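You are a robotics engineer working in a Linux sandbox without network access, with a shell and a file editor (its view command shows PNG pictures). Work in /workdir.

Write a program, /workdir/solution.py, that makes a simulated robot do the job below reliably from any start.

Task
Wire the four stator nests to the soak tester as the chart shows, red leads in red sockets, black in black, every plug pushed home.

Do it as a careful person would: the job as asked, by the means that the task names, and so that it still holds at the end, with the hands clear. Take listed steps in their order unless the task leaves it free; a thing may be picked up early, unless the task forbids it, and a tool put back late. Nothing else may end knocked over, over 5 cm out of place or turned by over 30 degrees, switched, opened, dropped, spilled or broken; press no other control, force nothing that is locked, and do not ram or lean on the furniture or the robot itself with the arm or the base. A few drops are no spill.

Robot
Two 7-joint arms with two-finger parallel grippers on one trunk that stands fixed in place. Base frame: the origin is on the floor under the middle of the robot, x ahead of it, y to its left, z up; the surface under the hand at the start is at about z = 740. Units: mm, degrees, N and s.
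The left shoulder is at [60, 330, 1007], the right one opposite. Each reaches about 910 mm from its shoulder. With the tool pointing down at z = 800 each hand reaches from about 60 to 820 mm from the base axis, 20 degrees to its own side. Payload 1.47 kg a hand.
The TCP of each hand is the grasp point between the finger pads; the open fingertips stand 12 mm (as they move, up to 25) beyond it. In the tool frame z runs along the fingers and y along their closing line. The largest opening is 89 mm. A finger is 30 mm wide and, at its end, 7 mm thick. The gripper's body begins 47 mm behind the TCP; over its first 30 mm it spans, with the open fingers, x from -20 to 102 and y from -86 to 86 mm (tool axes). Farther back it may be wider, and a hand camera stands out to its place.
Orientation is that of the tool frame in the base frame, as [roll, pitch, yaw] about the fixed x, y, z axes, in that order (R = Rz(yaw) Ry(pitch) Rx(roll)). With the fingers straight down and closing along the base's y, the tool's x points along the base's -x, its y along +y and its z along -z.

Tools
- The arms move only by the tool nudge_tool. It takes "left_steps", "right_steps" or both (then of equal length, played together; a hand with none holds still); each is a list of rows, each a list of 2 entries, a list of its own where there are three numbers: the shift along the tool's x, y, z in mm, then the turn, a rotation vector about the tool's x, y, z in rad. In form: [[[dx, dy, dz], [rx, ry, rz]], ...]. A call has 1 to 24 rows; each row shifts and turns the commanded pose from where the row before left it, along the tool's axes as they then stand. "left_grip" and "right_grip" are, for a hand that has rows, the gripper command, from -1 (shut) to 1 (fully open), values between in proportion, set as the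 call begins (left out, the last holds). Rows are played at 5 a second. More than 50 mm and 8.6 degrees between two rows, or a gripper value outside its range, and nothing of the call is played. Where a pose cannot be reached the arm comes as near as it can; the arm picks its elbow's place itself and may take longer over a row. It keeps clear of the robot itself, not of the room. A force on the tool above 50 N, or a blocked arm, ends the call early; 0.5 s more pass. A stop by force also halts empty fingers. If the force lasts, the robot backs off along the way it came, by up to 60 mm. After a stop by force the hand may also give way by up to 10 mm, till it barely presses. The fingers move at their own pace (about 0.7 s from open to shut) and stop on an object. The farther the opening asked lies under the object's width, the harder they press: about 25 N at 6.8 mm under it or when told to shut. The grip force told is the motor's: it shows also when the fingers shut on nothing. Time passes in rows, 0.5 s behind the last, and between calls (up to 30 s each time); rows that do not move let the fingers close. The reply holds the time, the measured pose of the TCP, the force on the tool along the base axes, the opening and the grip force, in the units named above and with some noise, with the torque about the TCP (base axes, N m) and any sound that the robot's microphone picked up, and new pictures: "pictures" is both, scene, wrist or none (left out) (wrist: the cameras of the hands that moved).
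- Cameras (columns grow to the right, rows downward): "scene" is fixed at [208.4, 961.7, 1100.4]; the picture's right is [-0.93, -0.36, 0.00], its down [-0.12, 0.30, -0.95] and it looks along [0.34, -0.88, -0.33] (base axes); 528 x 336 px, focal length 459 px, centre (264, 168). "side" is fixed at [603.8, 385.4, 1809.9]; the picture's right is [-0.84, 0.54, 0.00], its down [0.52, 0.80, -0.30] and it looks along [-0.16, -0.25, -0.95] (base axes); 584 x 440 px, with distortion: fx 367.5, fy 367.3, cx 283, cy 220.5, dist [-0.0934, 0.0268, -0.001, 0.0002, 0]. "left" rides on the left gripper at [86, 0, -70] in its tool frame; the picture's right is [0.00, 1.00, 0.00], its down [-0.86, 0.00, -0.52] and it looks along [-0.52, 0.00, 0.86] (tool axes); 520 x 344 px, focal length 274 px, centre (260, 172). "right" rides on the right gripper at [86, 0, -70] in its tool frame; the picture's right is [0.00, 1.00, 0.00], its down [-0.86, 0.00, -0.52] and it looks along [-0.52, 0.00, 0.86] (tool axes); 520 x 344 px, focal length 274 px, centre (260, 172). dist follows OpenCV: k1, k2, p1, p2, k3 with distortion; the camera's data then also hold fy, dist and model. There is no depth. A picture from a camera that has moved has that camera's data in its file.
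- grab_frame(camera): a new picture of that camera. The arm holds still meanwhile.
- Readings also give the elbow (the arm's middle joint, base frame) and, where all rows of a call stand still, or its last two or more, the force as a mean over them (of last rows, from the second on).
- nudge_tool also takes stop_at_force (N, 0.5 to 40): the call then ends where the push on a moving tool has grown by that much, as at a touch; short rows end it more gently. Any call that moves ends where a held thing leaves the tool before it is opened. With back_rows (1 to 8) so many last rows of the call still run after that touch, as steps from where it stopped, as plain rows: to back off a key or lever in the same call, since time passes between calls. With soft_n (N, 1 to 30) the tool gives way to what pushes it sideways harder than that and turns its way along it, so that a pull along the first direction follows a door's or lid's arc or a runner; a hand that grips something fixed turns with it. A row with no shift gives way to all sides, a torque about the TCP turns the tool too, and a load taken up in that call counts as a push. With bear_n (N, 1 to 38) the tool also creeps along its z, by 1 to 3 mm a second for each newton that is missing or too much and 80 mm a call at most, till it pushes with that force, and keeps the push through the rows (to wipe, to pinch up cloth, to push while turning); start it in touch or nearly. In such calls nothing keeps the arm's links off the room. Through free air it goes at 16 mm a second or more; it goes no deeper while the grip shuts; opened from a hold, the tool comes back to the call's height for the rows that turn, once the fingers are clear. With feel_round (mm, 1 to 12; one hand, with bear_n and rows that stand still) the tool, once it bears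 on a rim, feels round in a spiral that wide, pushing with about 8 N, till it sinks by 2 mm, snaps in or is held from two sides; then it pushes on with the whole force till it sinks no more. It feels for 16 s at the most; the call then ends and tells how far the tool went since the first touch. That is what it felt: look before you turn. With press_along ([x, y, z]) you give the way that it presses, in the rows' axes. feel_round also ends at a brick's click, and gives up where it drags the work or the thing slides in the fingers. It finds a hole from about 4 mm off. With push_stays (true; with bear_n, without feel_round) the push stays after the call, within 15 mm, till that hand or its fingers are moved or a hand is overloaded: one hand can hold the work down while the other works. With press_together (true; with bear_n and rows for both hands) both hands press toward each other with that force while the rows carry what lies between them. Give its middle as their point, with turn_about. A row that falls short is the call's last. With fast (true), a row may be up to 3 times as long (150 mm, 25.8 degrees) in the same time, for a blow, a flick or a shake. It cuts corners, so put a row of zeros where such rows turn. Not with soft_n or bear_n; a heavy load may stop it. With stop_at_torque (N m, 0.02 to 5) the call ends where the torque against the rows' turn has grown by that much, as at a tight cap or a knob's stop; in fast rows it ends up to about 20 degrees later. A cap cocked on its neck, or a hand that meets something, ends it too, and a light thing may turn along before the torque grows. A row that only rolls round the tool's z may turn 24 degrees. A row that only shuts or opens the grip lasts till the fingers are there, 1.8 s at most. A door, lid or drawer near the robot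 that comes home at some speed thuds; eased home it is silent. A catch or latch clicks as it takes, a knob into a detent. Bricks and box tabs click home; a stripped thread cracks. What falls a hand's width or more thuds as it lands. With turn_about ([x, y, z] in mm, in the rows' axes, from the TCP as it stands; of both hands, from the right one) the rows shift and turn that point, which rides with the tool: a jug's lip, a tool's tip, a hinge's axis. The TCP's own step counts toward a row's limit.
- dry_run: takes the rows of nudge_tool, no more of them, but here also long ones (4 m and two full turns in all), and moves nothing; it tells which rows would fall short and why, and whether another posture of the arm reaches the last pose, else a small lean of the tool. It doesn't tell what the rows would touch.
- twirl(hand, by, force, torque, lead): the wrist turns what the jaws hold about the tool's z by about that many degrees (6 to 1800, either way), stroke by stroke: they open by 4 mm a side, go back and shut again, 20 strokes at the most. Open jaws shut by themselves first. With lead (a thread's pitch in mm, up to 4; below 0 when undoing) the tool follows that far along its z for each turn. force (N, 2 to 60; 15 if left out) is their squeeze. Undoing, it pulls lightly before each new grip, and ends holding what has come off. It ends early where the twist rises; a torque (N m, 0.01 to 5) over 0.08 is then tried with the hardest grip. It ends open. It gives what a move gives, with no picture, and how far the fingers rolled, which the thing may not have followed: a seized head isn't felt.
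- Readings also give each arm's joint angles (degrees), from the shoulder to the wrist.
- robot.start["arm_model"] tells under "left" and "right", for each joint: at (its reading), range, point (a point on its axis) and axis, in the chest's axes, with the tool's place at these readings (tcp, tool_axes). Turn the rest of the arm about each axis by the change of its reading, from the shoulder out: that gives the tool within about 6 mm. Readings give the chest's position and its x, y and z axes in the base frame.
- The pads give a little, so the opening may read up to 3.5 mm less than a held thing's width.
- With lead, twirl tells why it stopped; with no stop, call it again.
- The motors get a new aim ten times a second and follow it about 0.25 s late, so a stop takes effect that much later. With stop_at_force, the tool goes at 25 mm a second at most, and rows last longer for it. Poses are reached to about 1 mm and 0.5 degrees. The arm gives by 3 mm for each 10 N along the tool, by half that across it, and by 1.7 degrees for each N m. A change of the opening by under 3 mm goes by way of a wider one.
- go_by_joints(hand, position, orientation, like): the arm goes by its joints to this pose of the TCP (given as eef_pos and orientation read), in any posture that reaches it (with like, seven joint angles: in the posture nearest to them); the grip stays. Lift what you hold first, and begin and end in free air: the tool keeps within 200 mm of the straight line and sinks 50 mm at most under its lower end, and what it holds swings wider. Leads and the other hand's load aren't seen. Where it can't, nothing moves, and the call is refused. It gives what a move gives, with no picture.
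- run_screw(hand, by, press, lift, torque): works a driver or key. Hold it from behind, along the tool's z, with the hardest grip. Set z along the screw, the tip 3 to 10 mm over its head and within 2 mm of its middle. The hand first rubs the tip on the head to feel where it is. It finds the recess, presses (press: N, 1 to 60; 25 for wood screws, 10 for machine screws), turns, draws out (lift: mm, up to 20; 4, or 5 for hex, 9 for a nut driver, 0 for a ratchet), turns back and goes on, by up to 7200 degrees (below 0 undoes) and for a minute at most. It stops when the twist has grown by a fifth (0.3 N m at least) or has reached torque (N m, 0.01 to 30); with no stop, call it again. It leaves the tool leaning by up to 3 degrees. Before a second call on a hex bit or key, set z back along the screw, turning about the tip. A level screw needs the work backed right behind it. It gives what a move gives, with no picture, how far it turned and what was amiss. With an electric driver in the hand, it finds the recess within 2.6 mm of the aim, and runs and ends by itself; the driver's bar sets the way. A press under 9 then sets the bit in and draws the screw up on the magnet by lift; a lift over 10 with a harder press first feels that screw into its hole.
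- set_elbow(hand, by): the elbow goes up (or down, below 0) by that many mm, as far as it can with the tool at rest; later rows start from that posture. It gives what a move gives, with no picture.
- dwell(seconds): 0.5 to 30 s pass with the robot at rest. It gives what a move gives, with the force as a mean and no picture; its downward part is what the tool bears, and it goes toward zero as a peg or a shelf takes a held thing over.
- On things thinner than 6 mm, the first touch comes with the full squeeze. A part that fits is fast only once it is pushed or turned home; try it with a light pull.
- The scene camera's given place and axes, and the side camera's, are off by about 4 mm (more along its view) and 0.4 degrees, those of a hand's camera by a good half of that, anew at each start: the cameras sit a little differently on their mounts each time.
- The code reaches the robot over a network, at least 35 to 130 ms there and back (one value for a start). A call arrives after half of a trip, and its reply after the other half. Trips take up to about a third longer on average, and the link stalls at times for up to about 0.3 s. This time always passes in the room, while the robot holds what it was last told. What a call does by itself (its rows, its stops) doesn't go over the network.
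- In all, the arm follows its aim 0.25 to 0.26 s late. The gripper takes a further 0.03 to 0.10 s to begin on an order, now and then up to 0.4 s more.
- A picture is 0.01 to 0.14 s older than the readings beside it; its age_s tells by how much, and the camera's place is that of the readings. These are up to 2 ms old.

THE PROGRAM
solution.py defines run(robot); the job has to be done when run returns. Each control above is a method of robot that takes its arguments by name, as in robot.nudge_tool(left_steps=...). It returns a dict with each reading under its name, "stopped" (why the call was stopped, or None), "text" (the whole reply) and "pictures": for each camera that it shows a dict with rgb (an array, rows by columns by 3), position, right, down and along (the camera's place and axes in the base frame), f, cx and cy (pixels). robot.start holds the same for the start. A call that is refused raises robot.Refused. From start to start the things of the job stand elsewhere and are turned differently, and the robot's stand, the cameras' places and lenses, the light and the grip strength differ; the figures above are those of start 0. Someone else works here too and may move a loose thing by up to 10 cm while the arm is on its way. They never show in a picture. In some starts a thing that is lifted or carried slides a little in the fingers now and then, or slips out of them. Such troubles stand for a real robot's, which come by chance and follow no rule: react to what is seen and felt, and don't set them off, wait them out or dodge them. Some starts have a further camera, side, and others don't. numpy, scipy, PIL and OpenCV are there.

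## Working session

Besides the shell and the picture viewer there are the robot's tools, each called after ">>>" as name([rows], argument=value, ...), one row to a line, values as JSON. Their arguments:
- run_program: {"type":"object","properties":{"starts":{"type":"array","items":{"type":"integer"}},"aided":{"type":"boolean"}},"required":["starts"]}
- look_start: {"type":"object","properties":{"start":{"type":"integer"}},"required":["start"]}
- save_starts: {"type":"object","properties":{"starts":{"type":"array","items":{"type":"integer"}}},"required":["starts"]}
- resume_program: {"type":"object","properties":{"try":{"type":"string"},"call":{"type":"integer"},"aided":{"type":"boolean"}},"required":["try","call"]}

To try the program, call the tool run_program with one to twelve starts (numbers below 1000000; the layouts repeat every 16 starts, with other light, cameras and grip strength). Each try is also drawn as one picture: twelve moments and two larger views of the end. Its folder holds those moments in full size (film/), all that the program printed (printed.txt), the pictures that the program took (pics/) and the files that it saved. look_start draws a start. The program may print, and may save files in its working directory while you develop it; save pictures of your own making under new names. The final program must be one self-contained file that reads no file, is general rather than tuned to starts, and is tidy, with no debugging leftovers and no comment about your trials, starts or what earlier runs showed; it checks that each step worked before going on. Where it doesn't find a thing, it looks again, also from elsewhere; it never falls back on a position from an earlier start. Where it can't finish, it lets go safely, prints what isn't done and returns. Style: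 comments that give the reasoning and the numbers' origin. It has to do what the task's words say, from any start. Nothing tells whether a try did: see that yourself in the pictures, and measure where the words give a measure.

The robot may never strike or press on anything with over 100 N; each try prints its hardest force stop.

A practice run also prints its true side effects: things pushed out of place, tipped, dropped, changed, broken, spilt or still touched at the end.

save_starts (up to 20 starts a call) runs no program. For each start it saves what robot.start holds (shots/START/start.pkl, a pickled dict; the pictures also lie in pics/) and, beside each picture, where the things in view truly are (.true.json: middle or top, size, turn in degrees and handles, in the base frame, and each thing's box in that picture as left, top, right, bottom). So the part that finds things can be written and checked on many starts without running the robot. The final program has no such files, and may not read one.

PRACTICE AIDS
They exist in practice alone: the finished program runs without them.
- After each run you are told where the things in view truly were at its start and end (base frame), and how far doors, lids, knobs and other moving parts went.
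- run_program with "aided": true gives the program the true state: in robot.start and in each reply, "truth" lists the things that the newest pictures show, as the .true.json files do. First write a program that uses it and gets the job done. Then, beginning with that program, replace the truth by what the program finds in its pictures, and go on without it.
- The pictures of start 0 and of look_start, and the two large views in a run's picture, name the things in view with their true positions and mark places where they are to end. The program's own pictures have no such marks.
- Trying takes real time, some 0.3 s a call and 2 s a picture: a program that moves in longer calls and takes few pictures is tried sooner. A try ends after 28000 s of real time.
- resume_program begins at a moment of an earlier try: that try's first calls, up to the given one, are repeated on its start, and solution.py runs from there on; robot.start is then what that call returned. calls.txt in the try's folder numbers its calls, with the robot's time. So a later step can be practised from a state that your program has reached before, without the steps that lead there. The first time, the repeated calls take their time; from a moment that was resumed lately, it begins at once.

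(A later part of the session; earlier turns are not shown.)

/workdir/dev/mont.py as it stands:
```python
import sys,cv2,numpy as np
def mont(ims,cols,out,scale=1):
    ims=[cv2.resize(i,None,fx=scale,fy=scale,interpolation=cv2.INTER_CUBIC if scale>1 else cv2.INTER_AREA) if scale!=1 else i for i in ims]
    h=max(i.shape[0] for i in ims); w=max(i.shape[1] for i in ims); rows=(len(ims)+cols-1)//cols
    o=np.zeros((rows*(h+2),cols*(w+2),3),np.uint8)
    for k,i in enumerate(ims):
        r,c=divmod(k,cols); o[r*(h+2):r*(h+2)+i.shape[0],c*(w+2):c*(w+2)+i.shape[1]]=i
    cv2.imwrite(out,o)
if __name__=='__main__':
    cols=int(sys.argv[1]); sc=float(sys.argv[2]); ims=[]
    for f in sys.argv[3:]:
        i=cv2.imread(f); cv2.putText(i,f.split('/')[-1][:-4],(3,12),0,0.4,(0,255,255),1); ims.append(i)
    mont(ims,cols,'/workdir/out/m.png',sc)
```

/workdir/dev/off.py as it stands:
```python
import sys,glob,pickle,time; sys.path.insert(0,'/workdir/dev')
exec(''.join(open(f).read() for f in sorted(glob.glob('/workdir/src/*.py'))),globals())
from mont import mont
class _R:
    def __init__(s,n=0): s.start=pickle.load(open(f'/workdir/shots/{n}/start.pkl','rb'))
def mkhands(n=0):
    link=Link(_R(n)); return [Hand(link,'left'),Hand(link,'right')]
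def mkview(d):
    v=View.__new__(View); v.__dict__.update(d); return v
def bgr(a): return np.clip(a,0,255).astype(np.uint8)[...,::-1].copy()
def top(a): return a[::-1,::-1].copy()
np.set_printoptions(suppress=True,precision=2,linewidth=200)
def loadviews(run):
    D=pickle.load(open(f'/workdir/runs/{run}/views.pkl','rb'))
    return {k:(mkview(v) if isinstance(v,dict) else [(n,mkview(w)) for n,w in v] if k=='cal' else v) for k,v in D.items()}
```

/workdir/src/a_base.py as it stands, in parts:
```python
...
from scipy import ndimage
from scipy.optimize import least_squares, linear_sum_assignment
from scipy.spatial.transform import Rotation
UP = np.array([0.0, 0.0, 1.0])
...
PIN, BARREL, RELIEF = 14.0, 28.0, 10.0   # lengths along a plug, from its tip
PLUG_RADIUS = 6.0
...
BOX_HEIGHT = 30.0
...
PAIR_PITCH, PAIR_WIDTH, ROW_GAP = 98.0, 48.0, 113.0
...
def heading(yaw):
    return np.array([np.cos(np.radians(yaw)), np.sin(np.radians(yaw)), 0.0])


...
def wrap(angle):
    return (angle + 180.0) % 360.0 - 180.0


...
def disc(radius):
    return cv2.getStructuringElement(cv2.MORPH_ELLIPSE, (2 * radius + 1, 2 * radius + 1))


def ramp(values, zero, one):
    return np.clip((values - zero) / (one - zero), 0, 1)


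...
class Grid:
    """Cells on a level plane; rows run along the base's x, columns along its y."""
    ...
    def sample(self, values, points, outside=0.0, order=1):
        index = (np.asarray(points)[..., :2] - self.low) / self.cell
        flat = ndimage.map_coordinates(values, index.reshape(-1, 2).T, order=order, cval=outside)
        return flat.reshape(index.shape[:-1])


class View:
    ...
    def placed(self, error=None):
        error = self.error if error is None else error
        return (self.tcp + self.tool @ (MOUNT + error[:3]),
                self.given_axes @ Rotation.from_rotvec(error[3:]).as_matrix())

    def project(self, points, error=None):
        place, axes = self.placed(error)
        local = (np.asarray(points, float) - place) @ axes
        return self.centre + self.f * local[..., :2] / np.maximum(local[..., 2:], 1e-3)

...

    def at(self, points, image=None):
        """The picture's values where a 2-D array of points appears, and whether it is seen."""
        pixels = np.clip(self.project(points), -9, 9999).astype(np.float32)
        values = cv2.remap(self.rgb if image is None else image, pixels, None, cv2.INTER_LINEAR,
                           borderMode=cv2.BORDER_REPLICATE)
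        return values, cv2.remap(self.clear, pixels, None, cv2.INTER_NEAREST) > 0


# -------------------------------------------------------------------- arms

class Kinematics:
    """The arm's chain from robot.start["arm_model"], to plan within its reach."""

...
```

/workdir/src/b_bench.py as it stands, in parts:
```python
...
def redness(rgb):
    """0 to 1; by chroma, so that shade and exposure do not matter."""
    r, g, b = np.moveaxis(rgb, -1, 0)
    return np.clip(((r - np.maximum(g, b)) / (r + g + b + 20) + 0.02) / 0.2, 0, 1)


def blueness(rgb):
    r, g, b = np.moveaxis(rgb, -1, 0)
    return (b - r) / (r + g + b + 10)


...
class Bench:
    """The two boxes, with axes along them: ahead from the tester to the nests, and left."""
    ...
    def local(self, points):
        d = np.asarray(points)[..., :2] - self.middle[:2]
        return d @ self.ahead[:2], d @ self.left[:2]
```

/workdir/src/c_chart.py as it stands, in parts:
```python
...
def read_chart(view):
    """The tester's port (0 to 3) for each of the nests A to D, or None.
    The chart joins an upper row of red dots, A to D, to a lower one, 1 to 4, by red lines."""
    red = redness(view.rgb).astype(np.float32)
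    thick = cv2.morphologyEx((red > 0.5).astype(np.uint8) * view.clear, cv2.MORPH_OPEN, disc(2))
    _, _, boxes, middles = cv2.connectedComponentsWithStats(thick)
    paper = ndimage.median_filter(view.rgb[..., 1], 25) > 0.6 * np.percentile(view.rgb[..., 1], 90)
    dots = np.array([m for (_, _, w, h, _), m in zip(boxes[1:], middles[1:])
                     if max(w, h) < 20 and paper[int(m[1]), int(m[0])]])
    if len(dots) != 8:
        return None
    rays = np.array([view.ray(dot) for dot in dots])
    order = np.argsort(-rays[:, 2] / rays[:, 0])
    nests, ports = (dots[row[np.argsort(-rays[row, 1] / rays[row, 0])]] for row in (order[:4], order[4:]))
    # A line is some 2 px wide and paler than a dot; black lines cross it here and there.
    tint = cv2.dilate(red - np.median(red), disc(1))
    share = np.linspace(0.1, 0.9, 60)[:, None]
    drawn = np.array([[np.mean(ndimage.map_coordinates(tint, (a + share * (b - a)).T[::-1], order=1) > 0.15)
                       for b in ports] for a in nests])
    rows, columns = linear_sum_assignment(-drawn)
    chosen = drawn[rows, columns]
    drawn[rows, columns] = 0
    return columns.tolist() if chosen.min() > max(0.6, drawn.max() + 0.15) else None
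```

View /workdir/out/m.png

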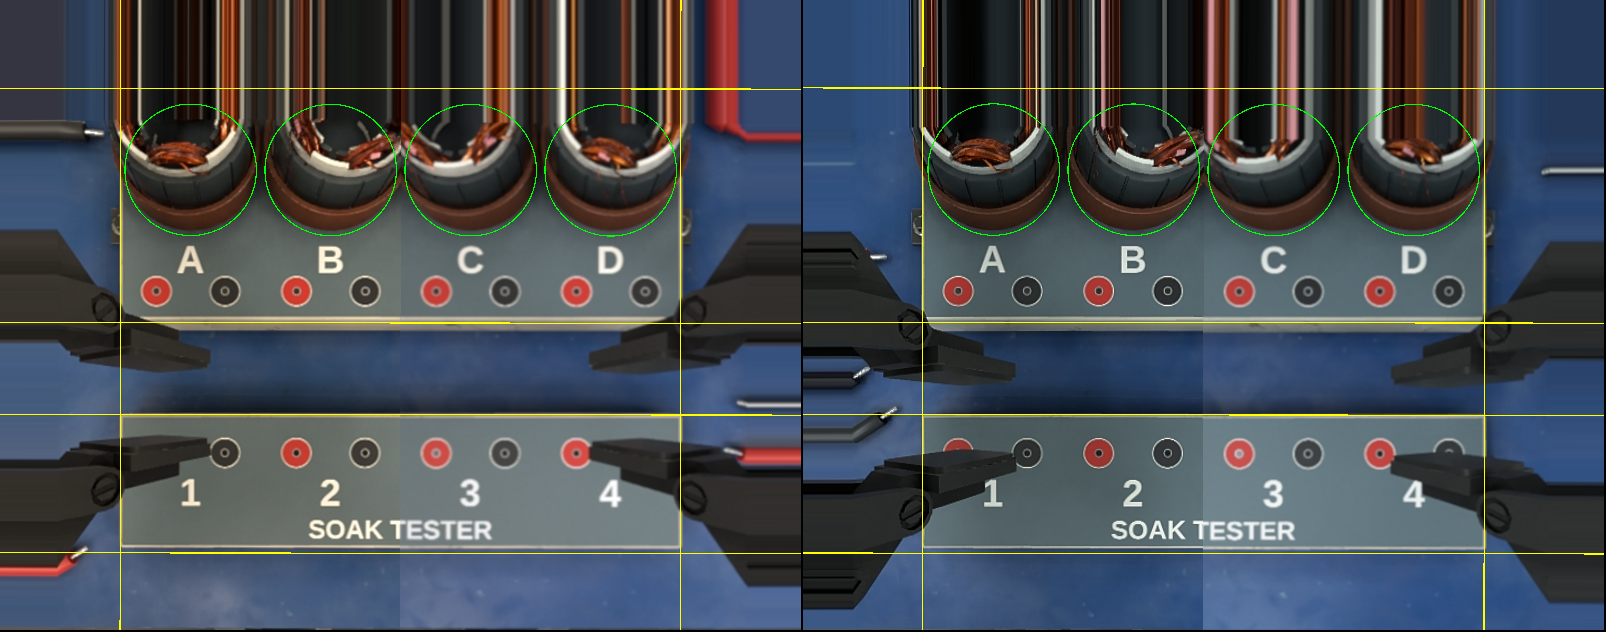

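```bash
cd /workdir && python3 - <<'E'
s=open('/workdir/src/b_bench.py').read()
s+='''
    def heights(self, points):
        """Of the boxes, their bolt lugs and the stators over the bench, as measured in pictures."""
        ahead, left = self.local(points)
        tester, nests, out = ahead + self.row, ahead - self.row, np.abs(left) - self.end
        lugs = (out < 47) & ((np.abs(tester + 20) < 14) | (np.abs(nests - 61) < 14))
        boxes = (out < 25) & (((tester > -67) & (tester < 27)) | ((nests > -20) & (nests < 143)))
        stators = (out < 25) & (np.hypot(nests - 86, left % PAIR_PITCH - PAIR_PITCH / 2) < 47)
        return np.select([stators, boxes, lugs], [BOX_HEIGHT + 52, BOX_HEIGHT, 9.0], 0.0)
'''
open('/workdir/src/b_bench.py','w').write(s)
s=open('/workdir/src/c_chart.py').read()
s=s.replace('''    paper = ndimage.median_filter(view.rgb[..., 1], 25) > 0.6 * np.percentile(view.rgb[..., 1], 90)
''','''    green = view.rgb[..., 1].astype(np.uint8)
    paper = cv2.medianBlur(green, 25) > 0.6 * np.percentile(green, 90)
''')
open('/workdir/src/c_chart.py','w').write(s)
E
cat > src/d_scene.py <<'E'


# ---------------------------------------------------------- what is around

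RED, BLACK = 0, 1   # also the parity of their sockets' columns


def table_blue(view):
    """The bench mat's blueness in this picture, whatever the camera's colour cast."""
    blue = blueness(view.rgb)[view.clear > 0]
    return max(float(np.percentile(blue, 80)), 0.12)


class Ground:
    """Heights over the bench: the boxes, whatever else stands there, and the plugs put in."""

    def __init__(self, bench):
        self.bench = bench
        self.grid = Grid.around(bench.middle, np.array([480, 820]), 4.0)
        self.fixed = bench.heights(self.grid.xy)
        self.things = np.zeros(self.grid.shape)
        self.table = np.ones(self.grid.shape, bool)
        self.standing = set()   # (row, column) of the sockets that hold a plug
        self._update()

    def _update(self):
        self.heights = np.maximum(self.fixed, self.things)
        for socket in self.standing:
            near = np.linalg.norm(self.grid.xy - self.bench.sockets[socket][:2], axis=2) < PLUG_RADIUS + 1
            self.heights[near] = BOX_HEIGHT + BARREL + RELIEF
        self.grown = {margin: cv2.dilate(self.heights, disc(margin // 4)) for margin in (4, 16)}

    def note(self, socket, filled):
        (self.standing.add if filled else self.standing.discard)(socket)
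        self._update()

    def carve(self, views):
        """Whatever hides the blue mat in all views is a thing; it ends, at the most,
        at the height where a line of sight passes over it and meets the mat."""
        mats = [(blueness(v.rgb) > 0.55 * table_blue(v)).astype(np.float32) for v in views]
        sure = [cv2.erode(mat, disc(1)) for mat in mats]

        def free(points, masks):
            looks = [view.at(points, mask) for view, mask in zip(views, masks)]
            return np.any([(value > 0.9) & seen for value, seen in looks], axis=0)

        mat = free(self.grid.points(self.bench.floor), mats).astype(np.uint8)
        outline = cv2.convexHull(cv2.findNonZero(cv2.morphologyEx(mat, cv2.MORPH_OPEN, disc(3))))
        self.table = cv2.fillConvexPoly(np.zeros_like(mat), outline, 1) > 0
        ahead, left = self.bench.local(self.grid.xy)
        boxes = (np.abs(left) < self.bench.end + 50) & (np.abs(ahead - 38) < 170)
        hidden = (self.table & (mat == 0) & ~boxes).astype(np.uint8)
        hidden = cv2.morphologyEx(hidden, cv2.MORPH_OPEN, disc(4)) > 0   # wider than any plug
        self.things = np.zeros(self.grid.shape)
        for height in range(10, 360, 10):
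            self.things[hidden] = height
            hidden &= ~free(self.grid.points(self.bench.floor + height), sure)
        self._update()

    def room(self, points, margin=4):
        """Height of the points over what is under them or within the margin beside."""
        index = np.rint((points[..., :2] - self.grid.low) / self.grid.cell).astype(int)
        index = np.clip(index, 0, np.array(self.grid.shape) - 1)
        return points[..., 2] - self.bench.floor - self.grown[margin][index[..., 0], index[..., 1]]

    def shade(self, view, grid, height):
        """Cells of a grid, at their heights over the bench, that something hides from the view."""
        xy, height = grid.xy[::3, ::3], height[::3, ::3]
        eye = view.placed()[0] - self.bench.floor * UP
        hidden = np.zeros(height.shape, bool)
        for level in (8, 18, 29, 40, 54, 67, 81, 120, 160):
            share = np.clip((level - height) / (eye[2] - height), 0, 1)[..., None]
            under = self.grid.sample(self.heights, xy + share * (eye[:2] - xy), order=0)
            hidden |= (under > level) & (level > height)
        return np.kron(hidden, np.ones((3, 3), bool))[:grid.shape[0], :grid.shape[1]]


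class Plug:
    """A lying plug: the middle of its barrel and the heading of its pin."""

    def __init__(self, colour, middle, yaw, score):
        self.colour, self.middle, self.yaw, self.score = colour, np.asarray(middle), wrap(yaw), score
        self.partner, self.cord = None, None

    def point(self, along, across=0.0):
        along, across = np.asarray(along)[..., None], np.asarray(across)[..., None]
        return self.middle + along * heading(self.yaw) + across * heading(self.yaw + 90)


def plug_pattern():
    """Places (along, across) round a barrel's middle and their weights for the plug's colour:
    for it on the barrel and the relief, against it beside them and round the pin."""
    along, across = np.mgrid[-34:35, -12:13].astype(float)
    side = np.abs(across)
    parts = (((np.abs(along) < 14) & (side < 6), 1.0),
             ((np.abs(along) < 14) & (side > 6), -0.6),
             ((along < -14) & (side < 2), 0.3),
             ((along < -14) & (along > -24) & (side > 4) & (side < 9), -0.2),
             ((along > 14) & (along < 24) & (side < 7), -0.3),
             ((along > 28) & (side < 4), -0.1))
    weights = sum(weight * part / part.sum() for part, weight in parts)
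    return along, across, weights / 1.3


class Survey:
    """Maps, from above, of how much each spot looks like a red or a black lead."""

    PATTERN = plug_pattern()

    def __init__(self, ground, views, grid):
        self.ground, self.views, self.grid = ground, views, grid
        bench = ground.bench
        self.surface = np.where(bench.heights(grid.xy) >= BOX_HEIGHT, BOX_HEIGHT, 0.0)
        axis = self.surface + PLUG_RADIUS
        looks = [self._look(view, axis) for view in views]
        self.seen = np.any([seen for _, seen in looks], axis=0)
        weights = [seen / np.linalg.norm(grid.points(bench.floor) - view.placed()[0], axis=2) ** 2
                   for view, (_, seen) in zip(views, looks)]
        self.mean = sum(w * maps for w, (maps, _) in zip(weights, looks)) / np.maximum(sum(weights), 1e-12)
        self.mean = self.mean.astype(np.float32)

    def _look(self, view, height):
        grid, ground = self.grid, self.ground
        rgb, seen = view.at(np.dstack([grid.xy, ground.bench.floor + height]))
        seen &= ~ground.shade(view, grid, height)
        blue = cv2.GaussianBlur(rgb[..., 2], (0, 0), 0.7 / grid.cell)
        size = int(27 / grid.cell) | 1   # wider than two plugs side by side
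        around = cv2.morphologyEx(blue, cv2.MORPH_CLOSE, np.ones((size, size), np.uint8))
        red = ramp(redness(rgb), 0.1, 0.8)
        # Shadows are dark as well, but as blue as the mat.
        black = ramp(blue / (around + 1), 0.85, 0.6) * ramp(blueness(rgb) / table_blue(view), 0.85, 0.5)
        return np.stack([red, black * (1 - red)]) * seen, seen

    def fit(self, colour, x, y, yaw):
        along, across, weights = self.PATTERN
        points = Plug(colour, [x, y, 0.0], yaw, 0).point(along, across)
        return float((self.grid.sample(self.mean[colour], points) * weights).sum())

    def plugs(self, least=0.55):
        along, across, weights = self.PATTERN
        half = int(37 / self.grid.cell)
        offsets = (np.moveaxis(np.indices((2 * half + 1,) * 2), 0, -1) - half) * self.grid.cell
        yaws = np.arange(-180.0, 180.0, 15.0)
        kernels = [ndimage.map_coordinates(weights, [offsets @ heading(yaw)[:2] - along[0, 0],
                                                     offsets @ heading(yaw + 90)[:2] - across[0, 0]], order=1)
                   * self.grid.cell ** 2 for yaw in yaws]
        found = []
        for colour in (RED, BLACK):
            scores = np.array([cv2.filter2D(self.mean[colour], -1, k.astype(np.float32)) for k in kernels])
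            best = scores.max(0)
            peaks = (best > least - 0.12) & (best == ndimage.maximum_filter(best, int(9 / self.grid.cell)))
            for i, j in zip(*np.nonzero(peaks)):
                first = np.append(self.grid.xy[i, j], yaws[scores[:, i, j].argmax()])
                fit = minimize(lambda x: -self.fit(colour, *x), first, method="Nelder-Mead", options=dict(
                    initial_simplex=first + np.vstack([np.zeros(3), np.diag([1.5, 1.5, 6.0])]), xatol=0.1, fatol=1))
                z = self.ground.bench.floor + self.surface[i, j] + PLUG_RADIUS
                found.append(Plug(colour, [*fit.x[:2], z], fit.x[2], -fit.fun))
        plugs = []
        for plug in sorted(found, key=lambda p: -p.score):
            if plug.score > least and not any(
                    abs((plug.middle - p.middle) @ heading(p.yaw)) < 22
                    and abs((plug.middle - p.middle) @ heading(p.yaw + 90)) < 9 for p in plugs):
                plugs.append(plug)
        return plugs
E
sed -i 's/from scipy.optimize import least_squares, linear_sum_assignment/from scipy.optimize import least_squares, linear_sum_assignment, minimize/' src/a_base.py
cat >> dev/off.py <<'E'
def drawsurvey(S,plugs=(),maps=None):
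    m=S.mean if maps is None else maps
    im=np.dstack([m[1]*255,m[1]*255,np.maximum(m[0],m[1])*255]); im[~S.seen]=(70,40,0)
    im=np.ascontiguousarray(im.astype(np.uint8)); px=lambda p:tuple(int(round(q)) for q in ((p[:2]-S.grid.low)/S.grid.cell)[::-1])
    for p in plugs:
        cv2.arrowedLine(im,px(p.middle),px(p.point(30)),(0,255,0),1)
        if p.cord is not None:
            for q in p.cord: cv2.circle(im,px(q),0,(0,255,0),-1)
    im=top(im); H,W=im.shape[:2]
    for n,p in enumerate(plugs):
        x,y=px(p.point(35)); cv2.putText(im,f'{n}:{p.score:.2f}',(W-x,H-y),0,0.4,(0,255,255),1)
    return im
E
cat > dev/t3.py <<'E'
exec(open('/workdir/dev/off.py').read())
ims=[];hs=[]
for r in ['008_start7','008_start9','008_start14']:
    V=loadviews(r); B=Bench(V['lat']); G=Ground(B); t=time.time()
    G.carve([V[h,k] for h in('left','right') for k in range(3)]+[v for n,v in V['cal']]); print('carve',time.time()-t)
    hs.append(top(cv2.applyColorMap(np.clip(G.heights*0.7+20*G.table,0,255).astype(np.uint8),cv2.COLORMAP_JET)))
    for h,s in(('left',1),('right',-1)):
        t=time.time(); S=Survey(G,[V[h,0],V[h,1]],Grid.around(B.point(0,s*380),np.array([330,250]),1.0)); t1=time.time()
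        P=S.plugs(0.4); print(r,h,[(p.colour,round(p.score,2)) for p in P],round(t1-t,1),round(time.time()-t1,1))
        ims.append(drawsurvey(S,P))
mont(ims,3,'/workdir/out/m.png',1); mont(hs,3,'/workdir/out/h.png',1.2)
E
python3 dev/t3.py
```

```text
carve 4.575990438461304
008_start7 left [(0, np.float64(0.92)), (0, np.float64(0.92)), (0, np.float64(0.88)), (0, np.float64(0.85)), (1, np.float64(0.77)), (1, np.float64(0.72)), (1, np.float64(0.66)), (0, np.float64(0.64)), (0, np.float64(0.62)), (1, np.float64(0.62)), (0, np.float64(0.61)), (0, np.float64(0.59)), (0, np.float64(0.56)), (0, np.float64(0.56)), (1, np.float64(0.55)), (0, np.float64(0.55)), (1, np.float64(0.54)), (0, np.float64(0.53)), (1, np.float64(0.53)), (0, np.float64(0.53)), (1, np.float64(0.52)), (0, np.float64(0.51)), (0, np.float64(0.5)), (0, np.float64(0.49)), (1, np.float64(0.49)), (1, np.float64(0.49)), (0, np.float64(0.49)), (0, np.float64(0.49)), (1, np.float64(0.48)), (1, np.float64(0.47)), (1, np.float64(0.47)), (1, np.float64(0.46)), (1, np.float64(0.46)), (0, np.float64(0.46)), (0, np.float64(0.46)), (1, np.float64(0.46)), (1, np.float64(0.45)), (1, np.float64(0.45)), (1, np.float64(0.45)), (0, np.float64(0.45)), (0, np.float64(0.43)), (0, np.float64(0.4))] 0.3 4.6
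008_start7 right [(0, np.float64(0.95)), (0, np.float64(0.94)), (0, np.float64(0.88)), (0, np.float64(0.87)), (1, np.float64(0.83)), (1, np.float64(0.83)), (1, np.float64(0.8)), (1, np.float64(0.78)), (1, np.float64(0.76)), (1, np.float64(0.75)), (1, np.float64(0.74)), (0, np.float64(0.72)), (1, np.float64(0.7)), (0, np.float64(0.7)), (1, np.float64(0.62)), (0, np.float64(0.56)), (0, np.float64(0.55)), (0, np.float64(0.54)), (1, np.float64(0.54)), (0, np.float64(0.53)), (0, np.float64(0.53)), (0, np.float64(0.53)), (0, np.float64(0.53)), (0, np.float64(0.52)), (1, np.float64(0.52)), (0, np.float64(0.51)), (0, np.float64(0.51)), (1, np.float64(0.5)), (0, np.float64(0.5)), (0, np.float64(0.5)), (0, np.float64(0.5)), (1, np.float64(0.49)), (1, np.float64(0.49)), (0, np.float64(0.49)), (1, np.float64(0.49)), (0, np.float64(0.49)), (1, np.float64(0.48)), (0, np.float64(0.48)), (1, np.float64(0.46)), (1, np.float64(0.46)), (1, np.float64(0.46)), (1, np.float64(0.44)), (1, np.float64(0.42)), (1, np.float64(0.42)), (0, np.float64(0.41)), (1, np.float64(0.41)), (1, np.float64(0.41)), (1, np.float64(0.4)), (1, np.float64(0.4))] 0.2 4.2
carve 3.695371150970459
008_start9 left [(0, np.float64(0.96)), (1, np.float64(0.95)), (0, np.float64(0.95)), (0, np.float64(0.94)), (1, np.float64(0.93)), (0, np.float64(0.93)), (1, np.float64(0.73)), (0, np.float64(0.67)), (1, np.float64(0.65)), (0, np.float64(0.58)), (1, np.float64(0.58)), (0, np.float64(0.56)), (1, np.float64(0.52)), (0, np.float64(0.52)), (1, np.float64(0.51)), (0, np.float64(0.5)), (0, np.float64(0.49)), (0, np.float64(0.49)), (0, np.float64(0.49)), (0, np.float64(0.47)), (0, np.float64(0.46)), (0, np.float64(0.46)), (0, np.float64(0.45)), (1, np.float64(0.45)), (0, np.float64(0.45)), (1, np.float64(0.45)), (0, np.float64(0.44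)), (0, np.float64(0.44)), (0, np.float64(0.43)), (1, np.float64(0.43)), (1, np.float64(0.41)), (1, np.float64(0.4))] 0.3 5.3
008_start9 right [(0, np.float64(0.97)), (0, np.float64(0.93)), (0, np.float64(0.9)), (1, np.float64(0.88)), (1, np.float64(0.84)), (0, np.float64(0.84)), (1, np.float64(0.83)), (1, np.float64(0.83)), (1, np.float64(0.8)), (1, np.float64(0.79)), (0, np.float64(0.74)), (1, np.float64(0.74)), (1, np.float64(0.73)), (1, np.float64(0.71)), (0, np.float64(0.71)), (1, np.float64(0.61)), (1, np.float64(0.57)), (0, np.float64(0.54)), (0, np.float64(0.51)), (0, np.float64(0.51)), (0, np.float64(0.5)), (1, np.float64(0.49)), (0, np.float64(0.49)), (0, np.float64(0.48)), (0, np.float64(0.48)), (0, np.float64(0.48)), (1, np.float64(0.48)), (0, np.float64(0.48)), (0, np.float64(0.47)), (1, np.float64(0.47)), (1, np.float64(0.47)), (1, np.float64(0.46)), (1, np.float64(0.46)), (1, np.float64(0.46)), (1, np.float64(0.46)), (0, np.float64(0.45)), (1, np.float64(0.44)), (0, np.float64(0.44)), (1, np.float64(0.44)), (0, np.float64(0.44)), (1, np.float64(0.44)), (1, np.float64(0.44)), (1, np.float64(0.43)), (1, np.float64(0.43)), (0, np.float64(0.42)), (1, np.float64(0.42)), (1, np.float64(0.42)), (1, np.float64(0.42)), (1, np.float64(0.41)), (1, np.float64(0.41)), (0, np.float64(0.4)), (1, np.float64(0.4))] 0.3 5.7
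carve 4.293567657470703
008_start14 left [(0, np.float64(0.97)), (0, np.float64(0.96)), (0, np.float64(0.95)), (1, np.float64(0.94)), (1, np.float64(0.93)), (0, np.float64(0.91)), (1, np.float64(0.84)), (1, np.float64(0.81)), (0, np.float64(0.53)), (0, np.float64(0.51)), (0, np.float64(0.51)), (0, np.float64(0.5)), (0, np.float64(0.5)), (0, np.float64(0.5)), (1, np.float64(0.5)), (0, np.float64(0.49)), (1, np.float64(0.49)), (0, np.float64(0.49)), (0, np.float64(0.49)), (0, np.float64(0.48)), (0, np.float64(0.48)), (0, np.float64(0.48)), (0, np.float64(0.47)), (1, np.float64(0.47)), (1, np.float64(0.46)), (1, np.float64(0.46)), (0, np.float64(0.45)), (1, np.float64(0.45)), (0, np.float64(0.44)), (0, np.float64(0.43)), (0, np.float64(0.43)), (1, np.float64(0.43)), (0, np.float64(0.43)), (1, np.float64(0.42)), (1, np.float64(0.42)), (1, np.float64(0.42)), (1, np.float64(0.41)), (1, np.float64(0.41))] 0.2 4.7
008_start14 right [(0, np.float64(0.93)), (0, np.float64(0.92)), (0, np.float64(0.9)), (1, np.float64(0.84)), (1, np.float64(0.83)), (0, np.float64(0.82)), (1, np.float64(0.81)), (1, np.float64(0.8)), (1, np.float64(0.74)), (0, np.float64(0.74)), (1, np.float64(0.7)), (0, np.float64(0.69)), (1, np.float64(0.68)), (1, np.float64(0.66)), (0, np.float64(0.63)), (1, np.float64(0.62)), (0, np.float64(0.58)), (0, np.float64(0.57)), (1, np.float64(0.56)), (0, np.float64(0.54)), (0, np.float64(0.54)), (0, np.float64(0.53)), (0, np.float64(0.53)), (1, np.float64(0.53)), (0, np.float64(0.5)), (0, np.float64(0.5)), (0, np.float64(0.49)), (0, np.float64(0.49)), (0, np.float64(0.49)), (0, np.float64(0.48)), (0, np.float64(0.47)), (1, np.float64(0.47)), (0, np.float64(0.46)), (1, np.float64(0.44)), (0, np.float64(0.43)), (1, np.float64(0.41)), (1, np.float64(0.41))] 0.3 5.1
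```

View /workdir/out/m.png

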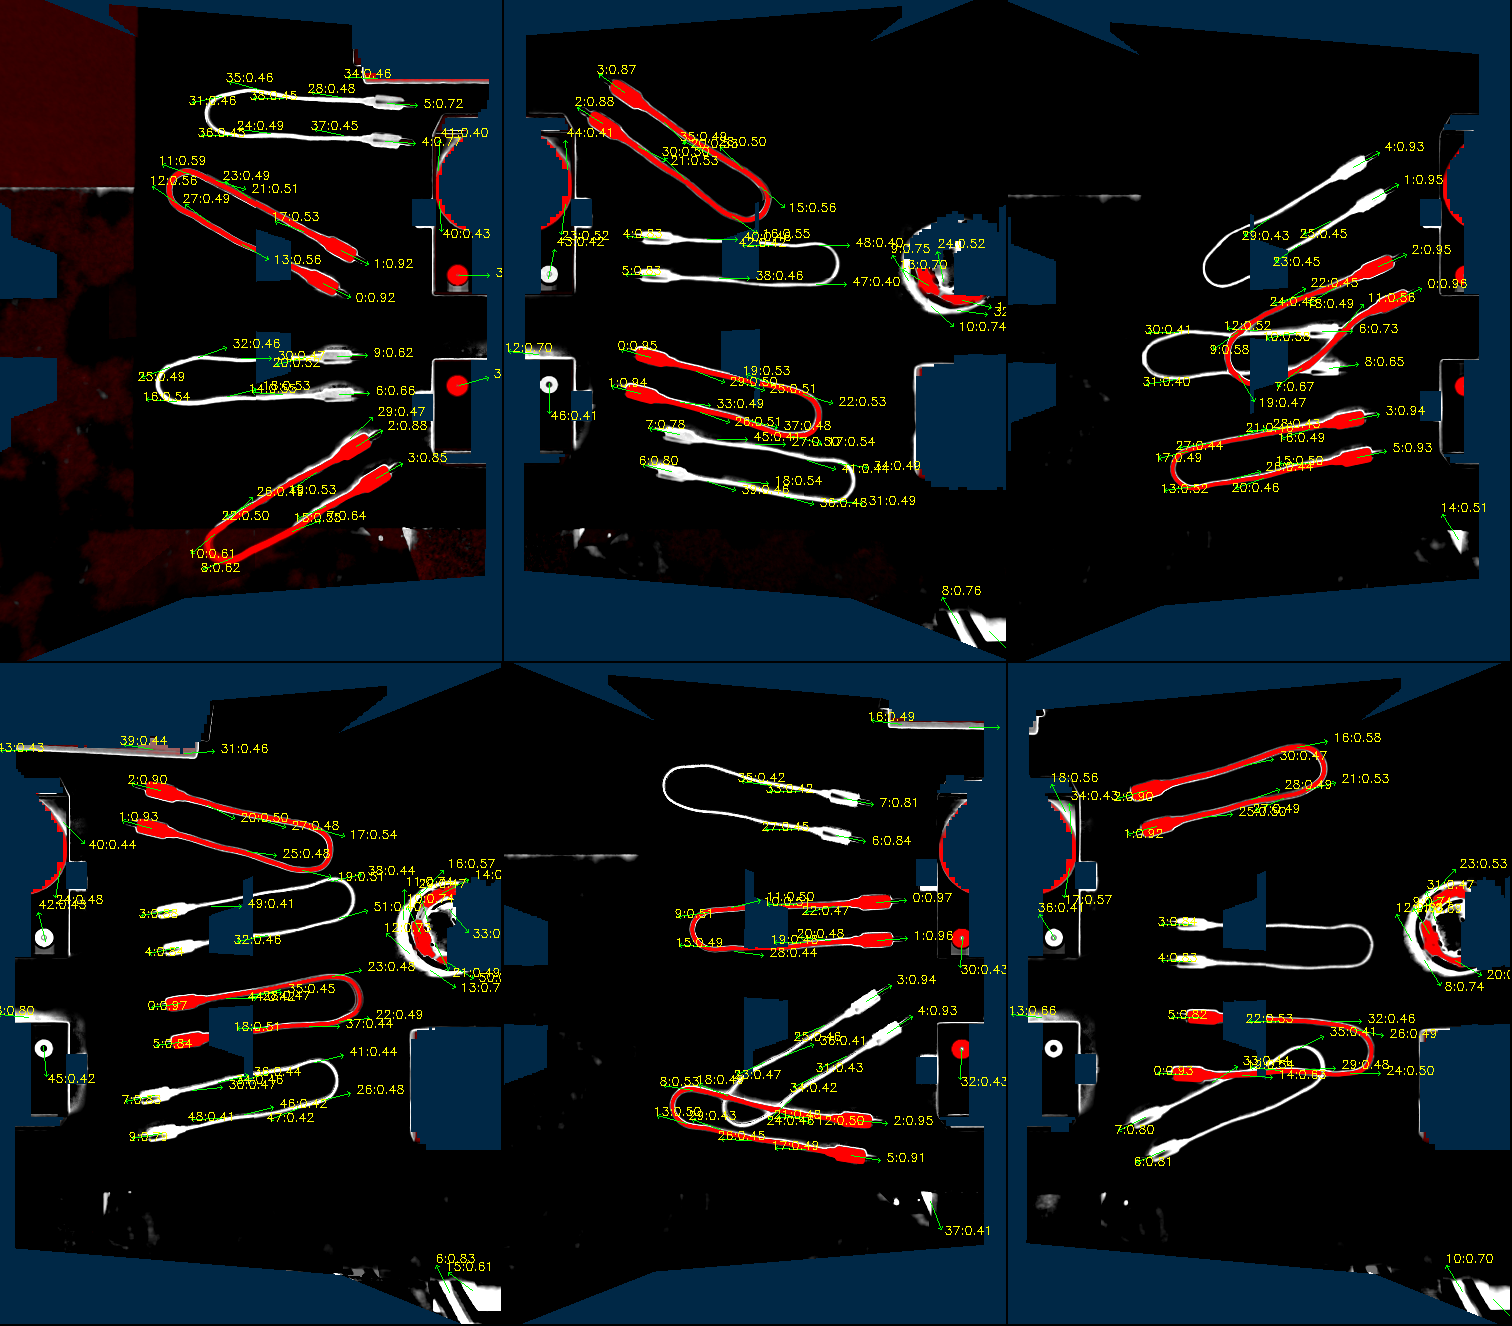

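View /workdir/out/h.png

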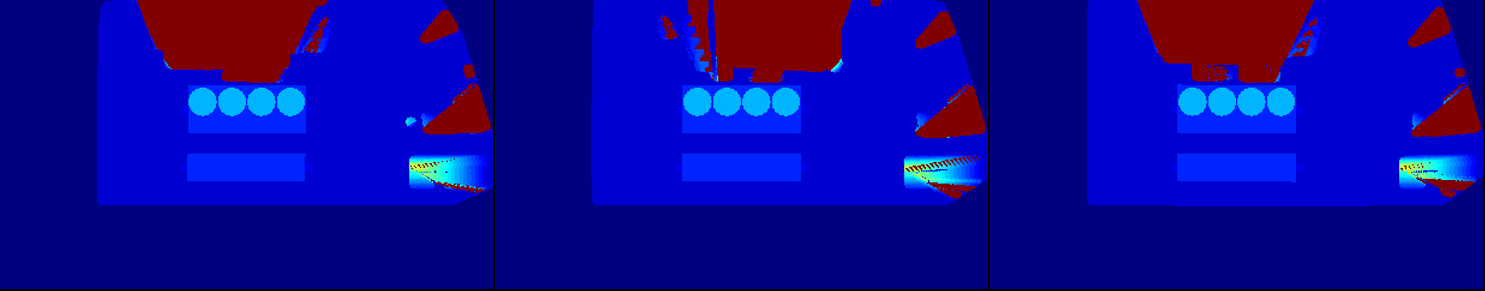

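```bash
cd /workdir && python3 - <<'E'
s=open('/workdir/src/d_scene.py').read()
a=s.index('        hidden = (self.table & (mat == 0)'); b=s.index('        self.things = np.zeros(self.grid.shape)\n        for height')
s=s[:a]+'''        hidden = cv2.morphologyEx((self.table & (mat == 0) & ~boxes).astype(np.uint8), cv2.MORPH_OPEN, disc(1))
        _, labels, sizes, _ = cv2.connectedComponentsWithStats(hidden)
        large = sizes[:, cv2.CC_STAT_AREA] * self.grid.cell ** 2 > 1500   # three plugs cover less
        hidden = ndimage.binary_fill_holes((hidden > 0) & large[labels])
'''+s[b:]
s=s.replace('''        for height in range(10, 360, 10):
            self.things[hidden] = height
            hidden &= ~free(self.grid.points(self.bench.floor + height), sure)
''','''        for height in range(10, 360, 10):
            self.things[hidden] = height
            if hidden.any():
                hidden[hidden] = ~free(self.grid.points(self.bench.floor + height)[hidden], sure)
''')
a=s.index('def plug_pattern'); b=s.index('class Survey')
s=s[:a]+'''def plug_pattern():
    """Places (along, across) round a barrel's middle and their weights for the plug's colour:
    for it where only a barrel reaches and on the cord, against it all round those."""
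    along, across = np.mgrid[-42:43, -12:13].astype(float)
    side = np.abs(across)
    barrel, tail, pin = np.abs(along) < 14, along < -14, (along > 14) & (along < 26)
    parts = ((barrel & (side > 2) & (side < 6), 0.75),
             (barrel & (side > 7), -0.4),
             (tail & (side < 2), 0.25),
             (tail & (along > -30) & (side > 3) & (side < 8), -0.3),
             (pin & (side > 2) & (side < 8), -0.3),
             ((along > 29) & (side < 4), -0.25))
    return along, across, sum(weight * part / part.sum() for part, weight in parts)


'''+s[b:]
a=s.index('        blue = cv2.GaussianBlur'); b=s.index('    def fit(')
s=s[:a]+'''        seen &= self.open
        bright = rgb.max(2)
        around = cv2.medianBlur(bright.astype(np.uint8), int(41 / grid.cell) | 1) + 1.0
        red = ramp(-blueness(rgb), 0.0, 0.3) * redness(rgb)
        # Shadows are dark as well, but as blue as the mat.
        black = ramp(bright / around, 0.9, 0.62) * ramp(blueness(rgb) / table_blue(view), 0.8, 0.45)
        return np.stack([red, black * (1 - redness(rgb))]) * seen, seen

'''+s[b:]
s=s.replace('''        axis = self.surface + PLUG_RADIUS
''','''        taken = (ground.things > 0) | (ground.fixed > BOX_HEIGHT) | ~ground.table
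        self.open = grid.sample_from(ground.grid, cv2.dilate(taken.astype(np.uint8), disc(1))) == 0
        axis = self.surface + PLUG_RADIUS
'''.replace('grid.sample_from(ground.grid, cv2.dilate(taken.astype(np.uint8), disc(1))) == 0','ground.grid.sample(cv2.dilate(taken.astype(np.uint8), disc(1)), grid.xy, order=0) == 0'))
s=s.replace('half = int(37 / self.grid.cell)','half = int(44 / self.grid.cell)')
open('/workdir/src/d_scene.py','w').write(s)
s=open('/workdir/src/a_base.py').read()
a=s.index('    def at(self, points'); b=s.index('# -------------------------------------------------------------------- arms')
s=s[:a]+'''    def at(self, points, image=None):
        """The picture's values where the points appear, and whether they are seen."""
        image = self.rgb if image is None else image
        pixels = np.clip(self.project(points), -9, 9999).astype(np.float32)
        shape = pixels.shape[:-1]
        rows = np.resize(pixels, (-(-pixels.size // 2048), 1024, 2))   # OpenCV wants a modest 2-D array
        values = cv2.remap(image, rows, None, cv2.INTER_LINEAR, borderMode=cv2.BORDER_REPLICATE)
        seen = cv2.remap(self.clear, rows, None, cv2.INTER_NEAREST) > 0
        return np.resize(values, shape + image.shape[2:]), np.resize(seen, shape)


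'''+s[b:]
open('/workdir/src/a_base.py','w').write(s)
E
sed -i 's/print(r,h,\[(p.colour,round(p.score,2)) for p in P\]/print(r,h," ".join("RB"[p.colour]+"%.2f"%p.score for p in P[:14])/; s/S.plugs(0.4)/S.plugs(0.35)/' dev/t3.py; python3 dev/t3.py
```

```text
carve 0.9502964019775391
008_start7 left R0.96 R0.95 R0.93 R0.91 B0.76 B0.58 B0.58 B0.58 R0.55 R0.54 B0.53 R0.52 R0.51 R0.50 0.4 6.2
008_start7 right R0.95 R0.95 R0.93 R0.93 B0.86 B0.86 B0.72 B0.71 B0.53 R0.47 R0.47 B0.46 B0.46 B0.46 0.4 5.9
carve 0.6766483783721924
008_start9 left R0.96 R0.96 R0.95 R0.94 B0.93 B0.93 B0.78 B0.71 B0.52 R0.48 R0.48 R0.46 B0.45 R0.44 0.3 5.5
008_start9 right R0.96 R0.96 R0.95 B0.93 B0.87 B0.83 B0.82 R0.79 B0.66 R0.48 R0.47 R0.47 R0.46 R0.45 0.3 4.3
carve 0.6402132511138916
008_start14 left R0.96 R0.96 R0.95 R0.95 B0.95 B0.95 B0.94 B0.90 B0.45 R0.45 R0.45 R0.45 R0.44 R0.44 0.3 5.1
008_start14 right R0.96 R0.96 R0.94 B0.89 B0.84 B0.81 B0.79 R0.76 R0.54 B0.53 R0.47 R0.46 R0.46 B0.45 0.3 4.5
```

View /workdir/out/m.png

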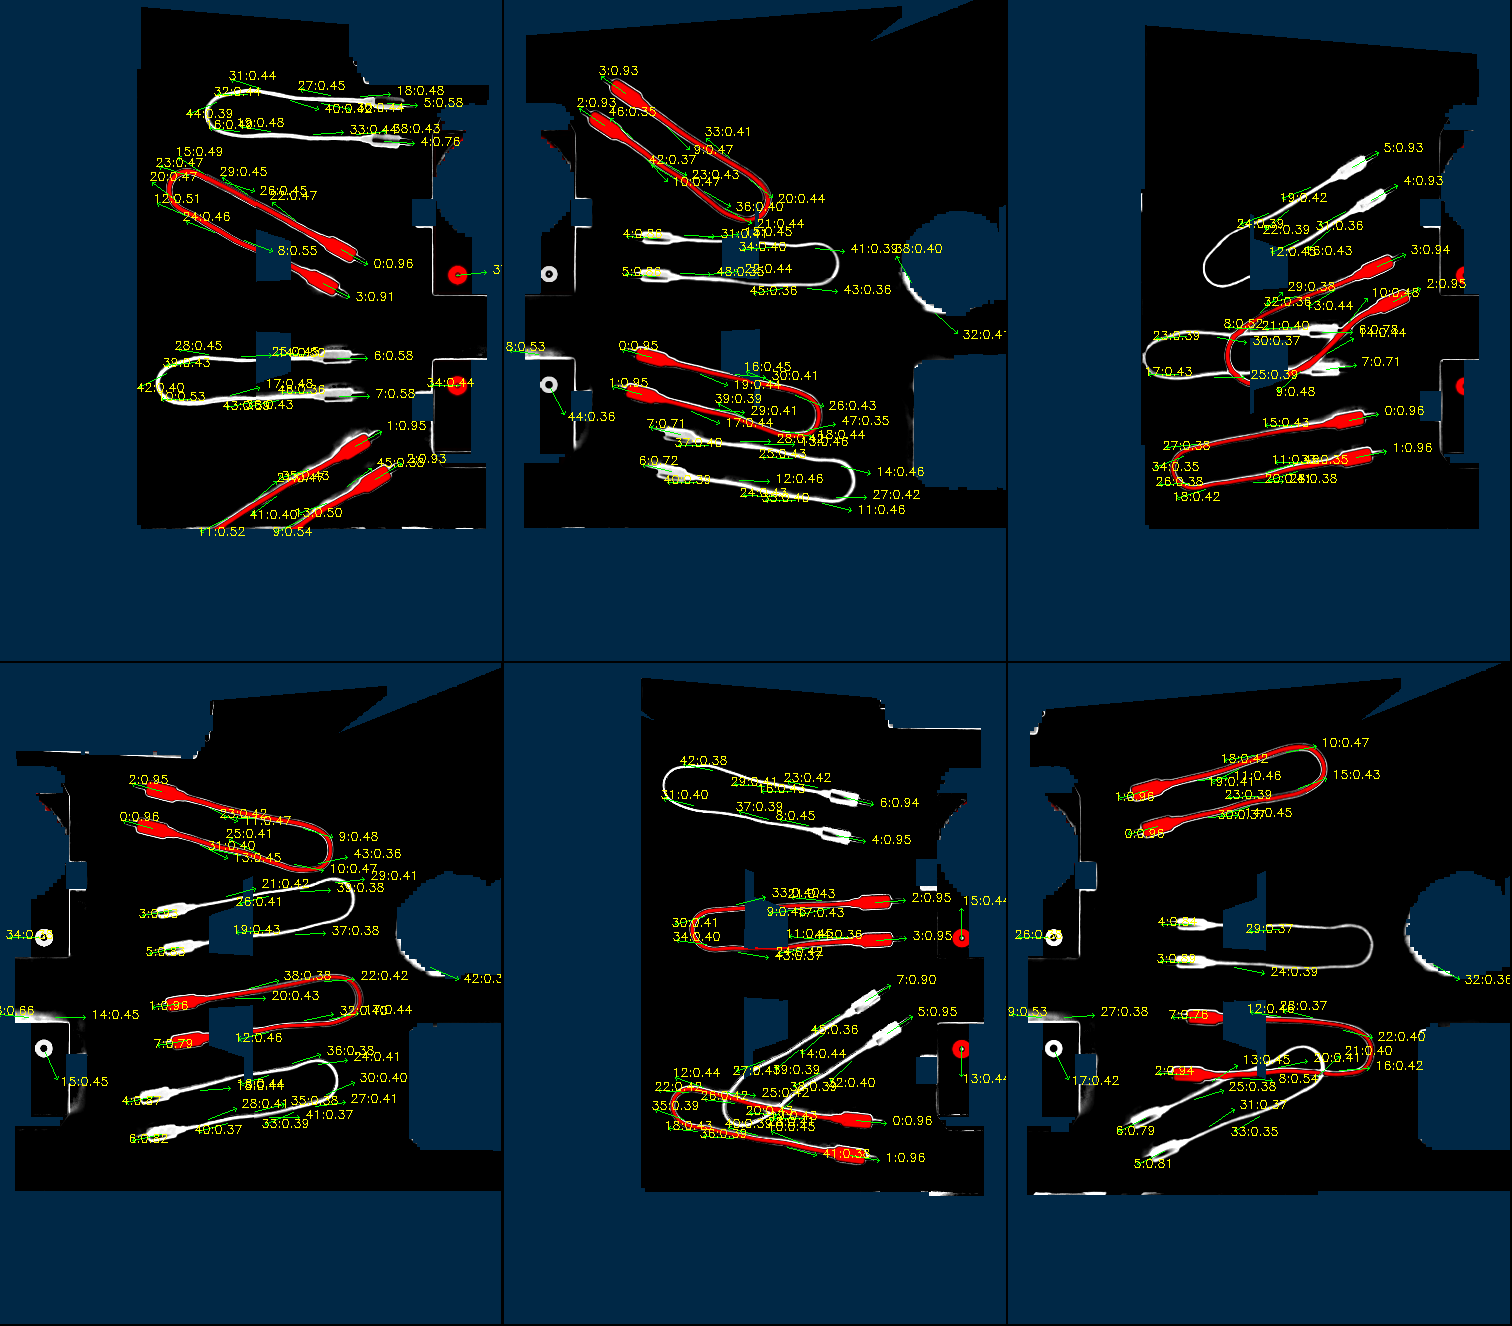

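```bash
cd /workdir && cat > dev/t4.py <<'E'
exec(open('/workdir/dev/off.py').read())
ims=[]
for r,h,s in [('008_start7','left',1),('008_start7','right',-1),('008_start14','right',-1)]:
    V=loadviews(r); B=Bench(V['lat']); G=Ground(B)
    S=Survey(G,[V[h,0]],Grid.around(B.point(0,s*330),np.array([280,100]),1.0))
    P=S.plugs(0.55); P=[p for p in P if p.colour==1][:4]+[p for p in P if p.colour==0][:1]
    a,c=np.mgrid[-45:45:0.3,-20:20:0.3]
    for p in P:
        rgb,_=V[h,0].at(p.point(a,c)); ims.append(bgr(rgb)[::-1])
    print(table_blue(V[h,0]))
    for p in (P[0],P[2],P[-1]):
        rgb,_=V[h,0].at(p.point(np.zeros(9),np.arange(0,13,1.5))); print(rgb.astype(int).tolist())
mont(ims,len(ims),'/workdir/out/m.png',0.8)
E
python3 dev/t4.py
```

```text
0.2098214328289032
[[70, 65, 61], [61, 58, 53], [52, 50, 45], [50, 48, 42], [50, 48, 45], [54, 59, 66], [37, 51, 70], [33, 52, 75], [37, 57, 82]]
[[58, 53, 48], [48, 45, 40], [42, 40, 35], [34, 33, 30], [30, 28, 26], [27, 30, 33], [23, 30, 38], [24, 32, 44], [31, 39, 53]]
[[194, 72, 60], [186, 58, 47], [182, 54, 43], [167, 52, 45], [130, 54, 55], [60, 38, 49], [38, 45, 62], [39, 54, 73], [44, 59, 80]]
0.2549019753932953
[[81, 79, 79], [97, 94, 93], [80, 77, 78], [52, 52, 59], [42, 50, 69], [43, 58, 87], [42, 61, 95], [44, 65, 100], [50, 70, 106]]
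[[43, 43, 42], [50, 48, 47], [63, 61, 60], [86, 84, 83], [100, 98, 98], [77, 79, 88], [68, 79, 103], [68, 86, 123], [66, 88, 130]]
[[203, 68, 61], [222, 88, 81], [235, 102, 96], [222, 91, 90], [185, 83, 95], [125, 81, 111], [78, 82, 121], [67, 88, 129], [68, 91, 135]]
0.29537367820739746
[[65, 70, 72], [78, 83, 85], [69, 73, 76], [49, 54, 62], [48, 59, 80], [48, 67, 100], [44, 68, 107], [45, 71, 112], [49, 75, 118]]
[[90, 94, 98], [97, 102, 106], [87, 92, 97], [62, 69, 79], [66, 79, 101], [71, 91, 128], [66, 92, 137], [67, 95, 142], [67, 96, 145]]
[[209, 82, 79], [204, 77, 75], [190, 64, 62], [168, 53, 53], [129, 46, 58], [77, 48, 77], [40, 51, 88], [34, 58, 98], [38, 64, 105]]
```

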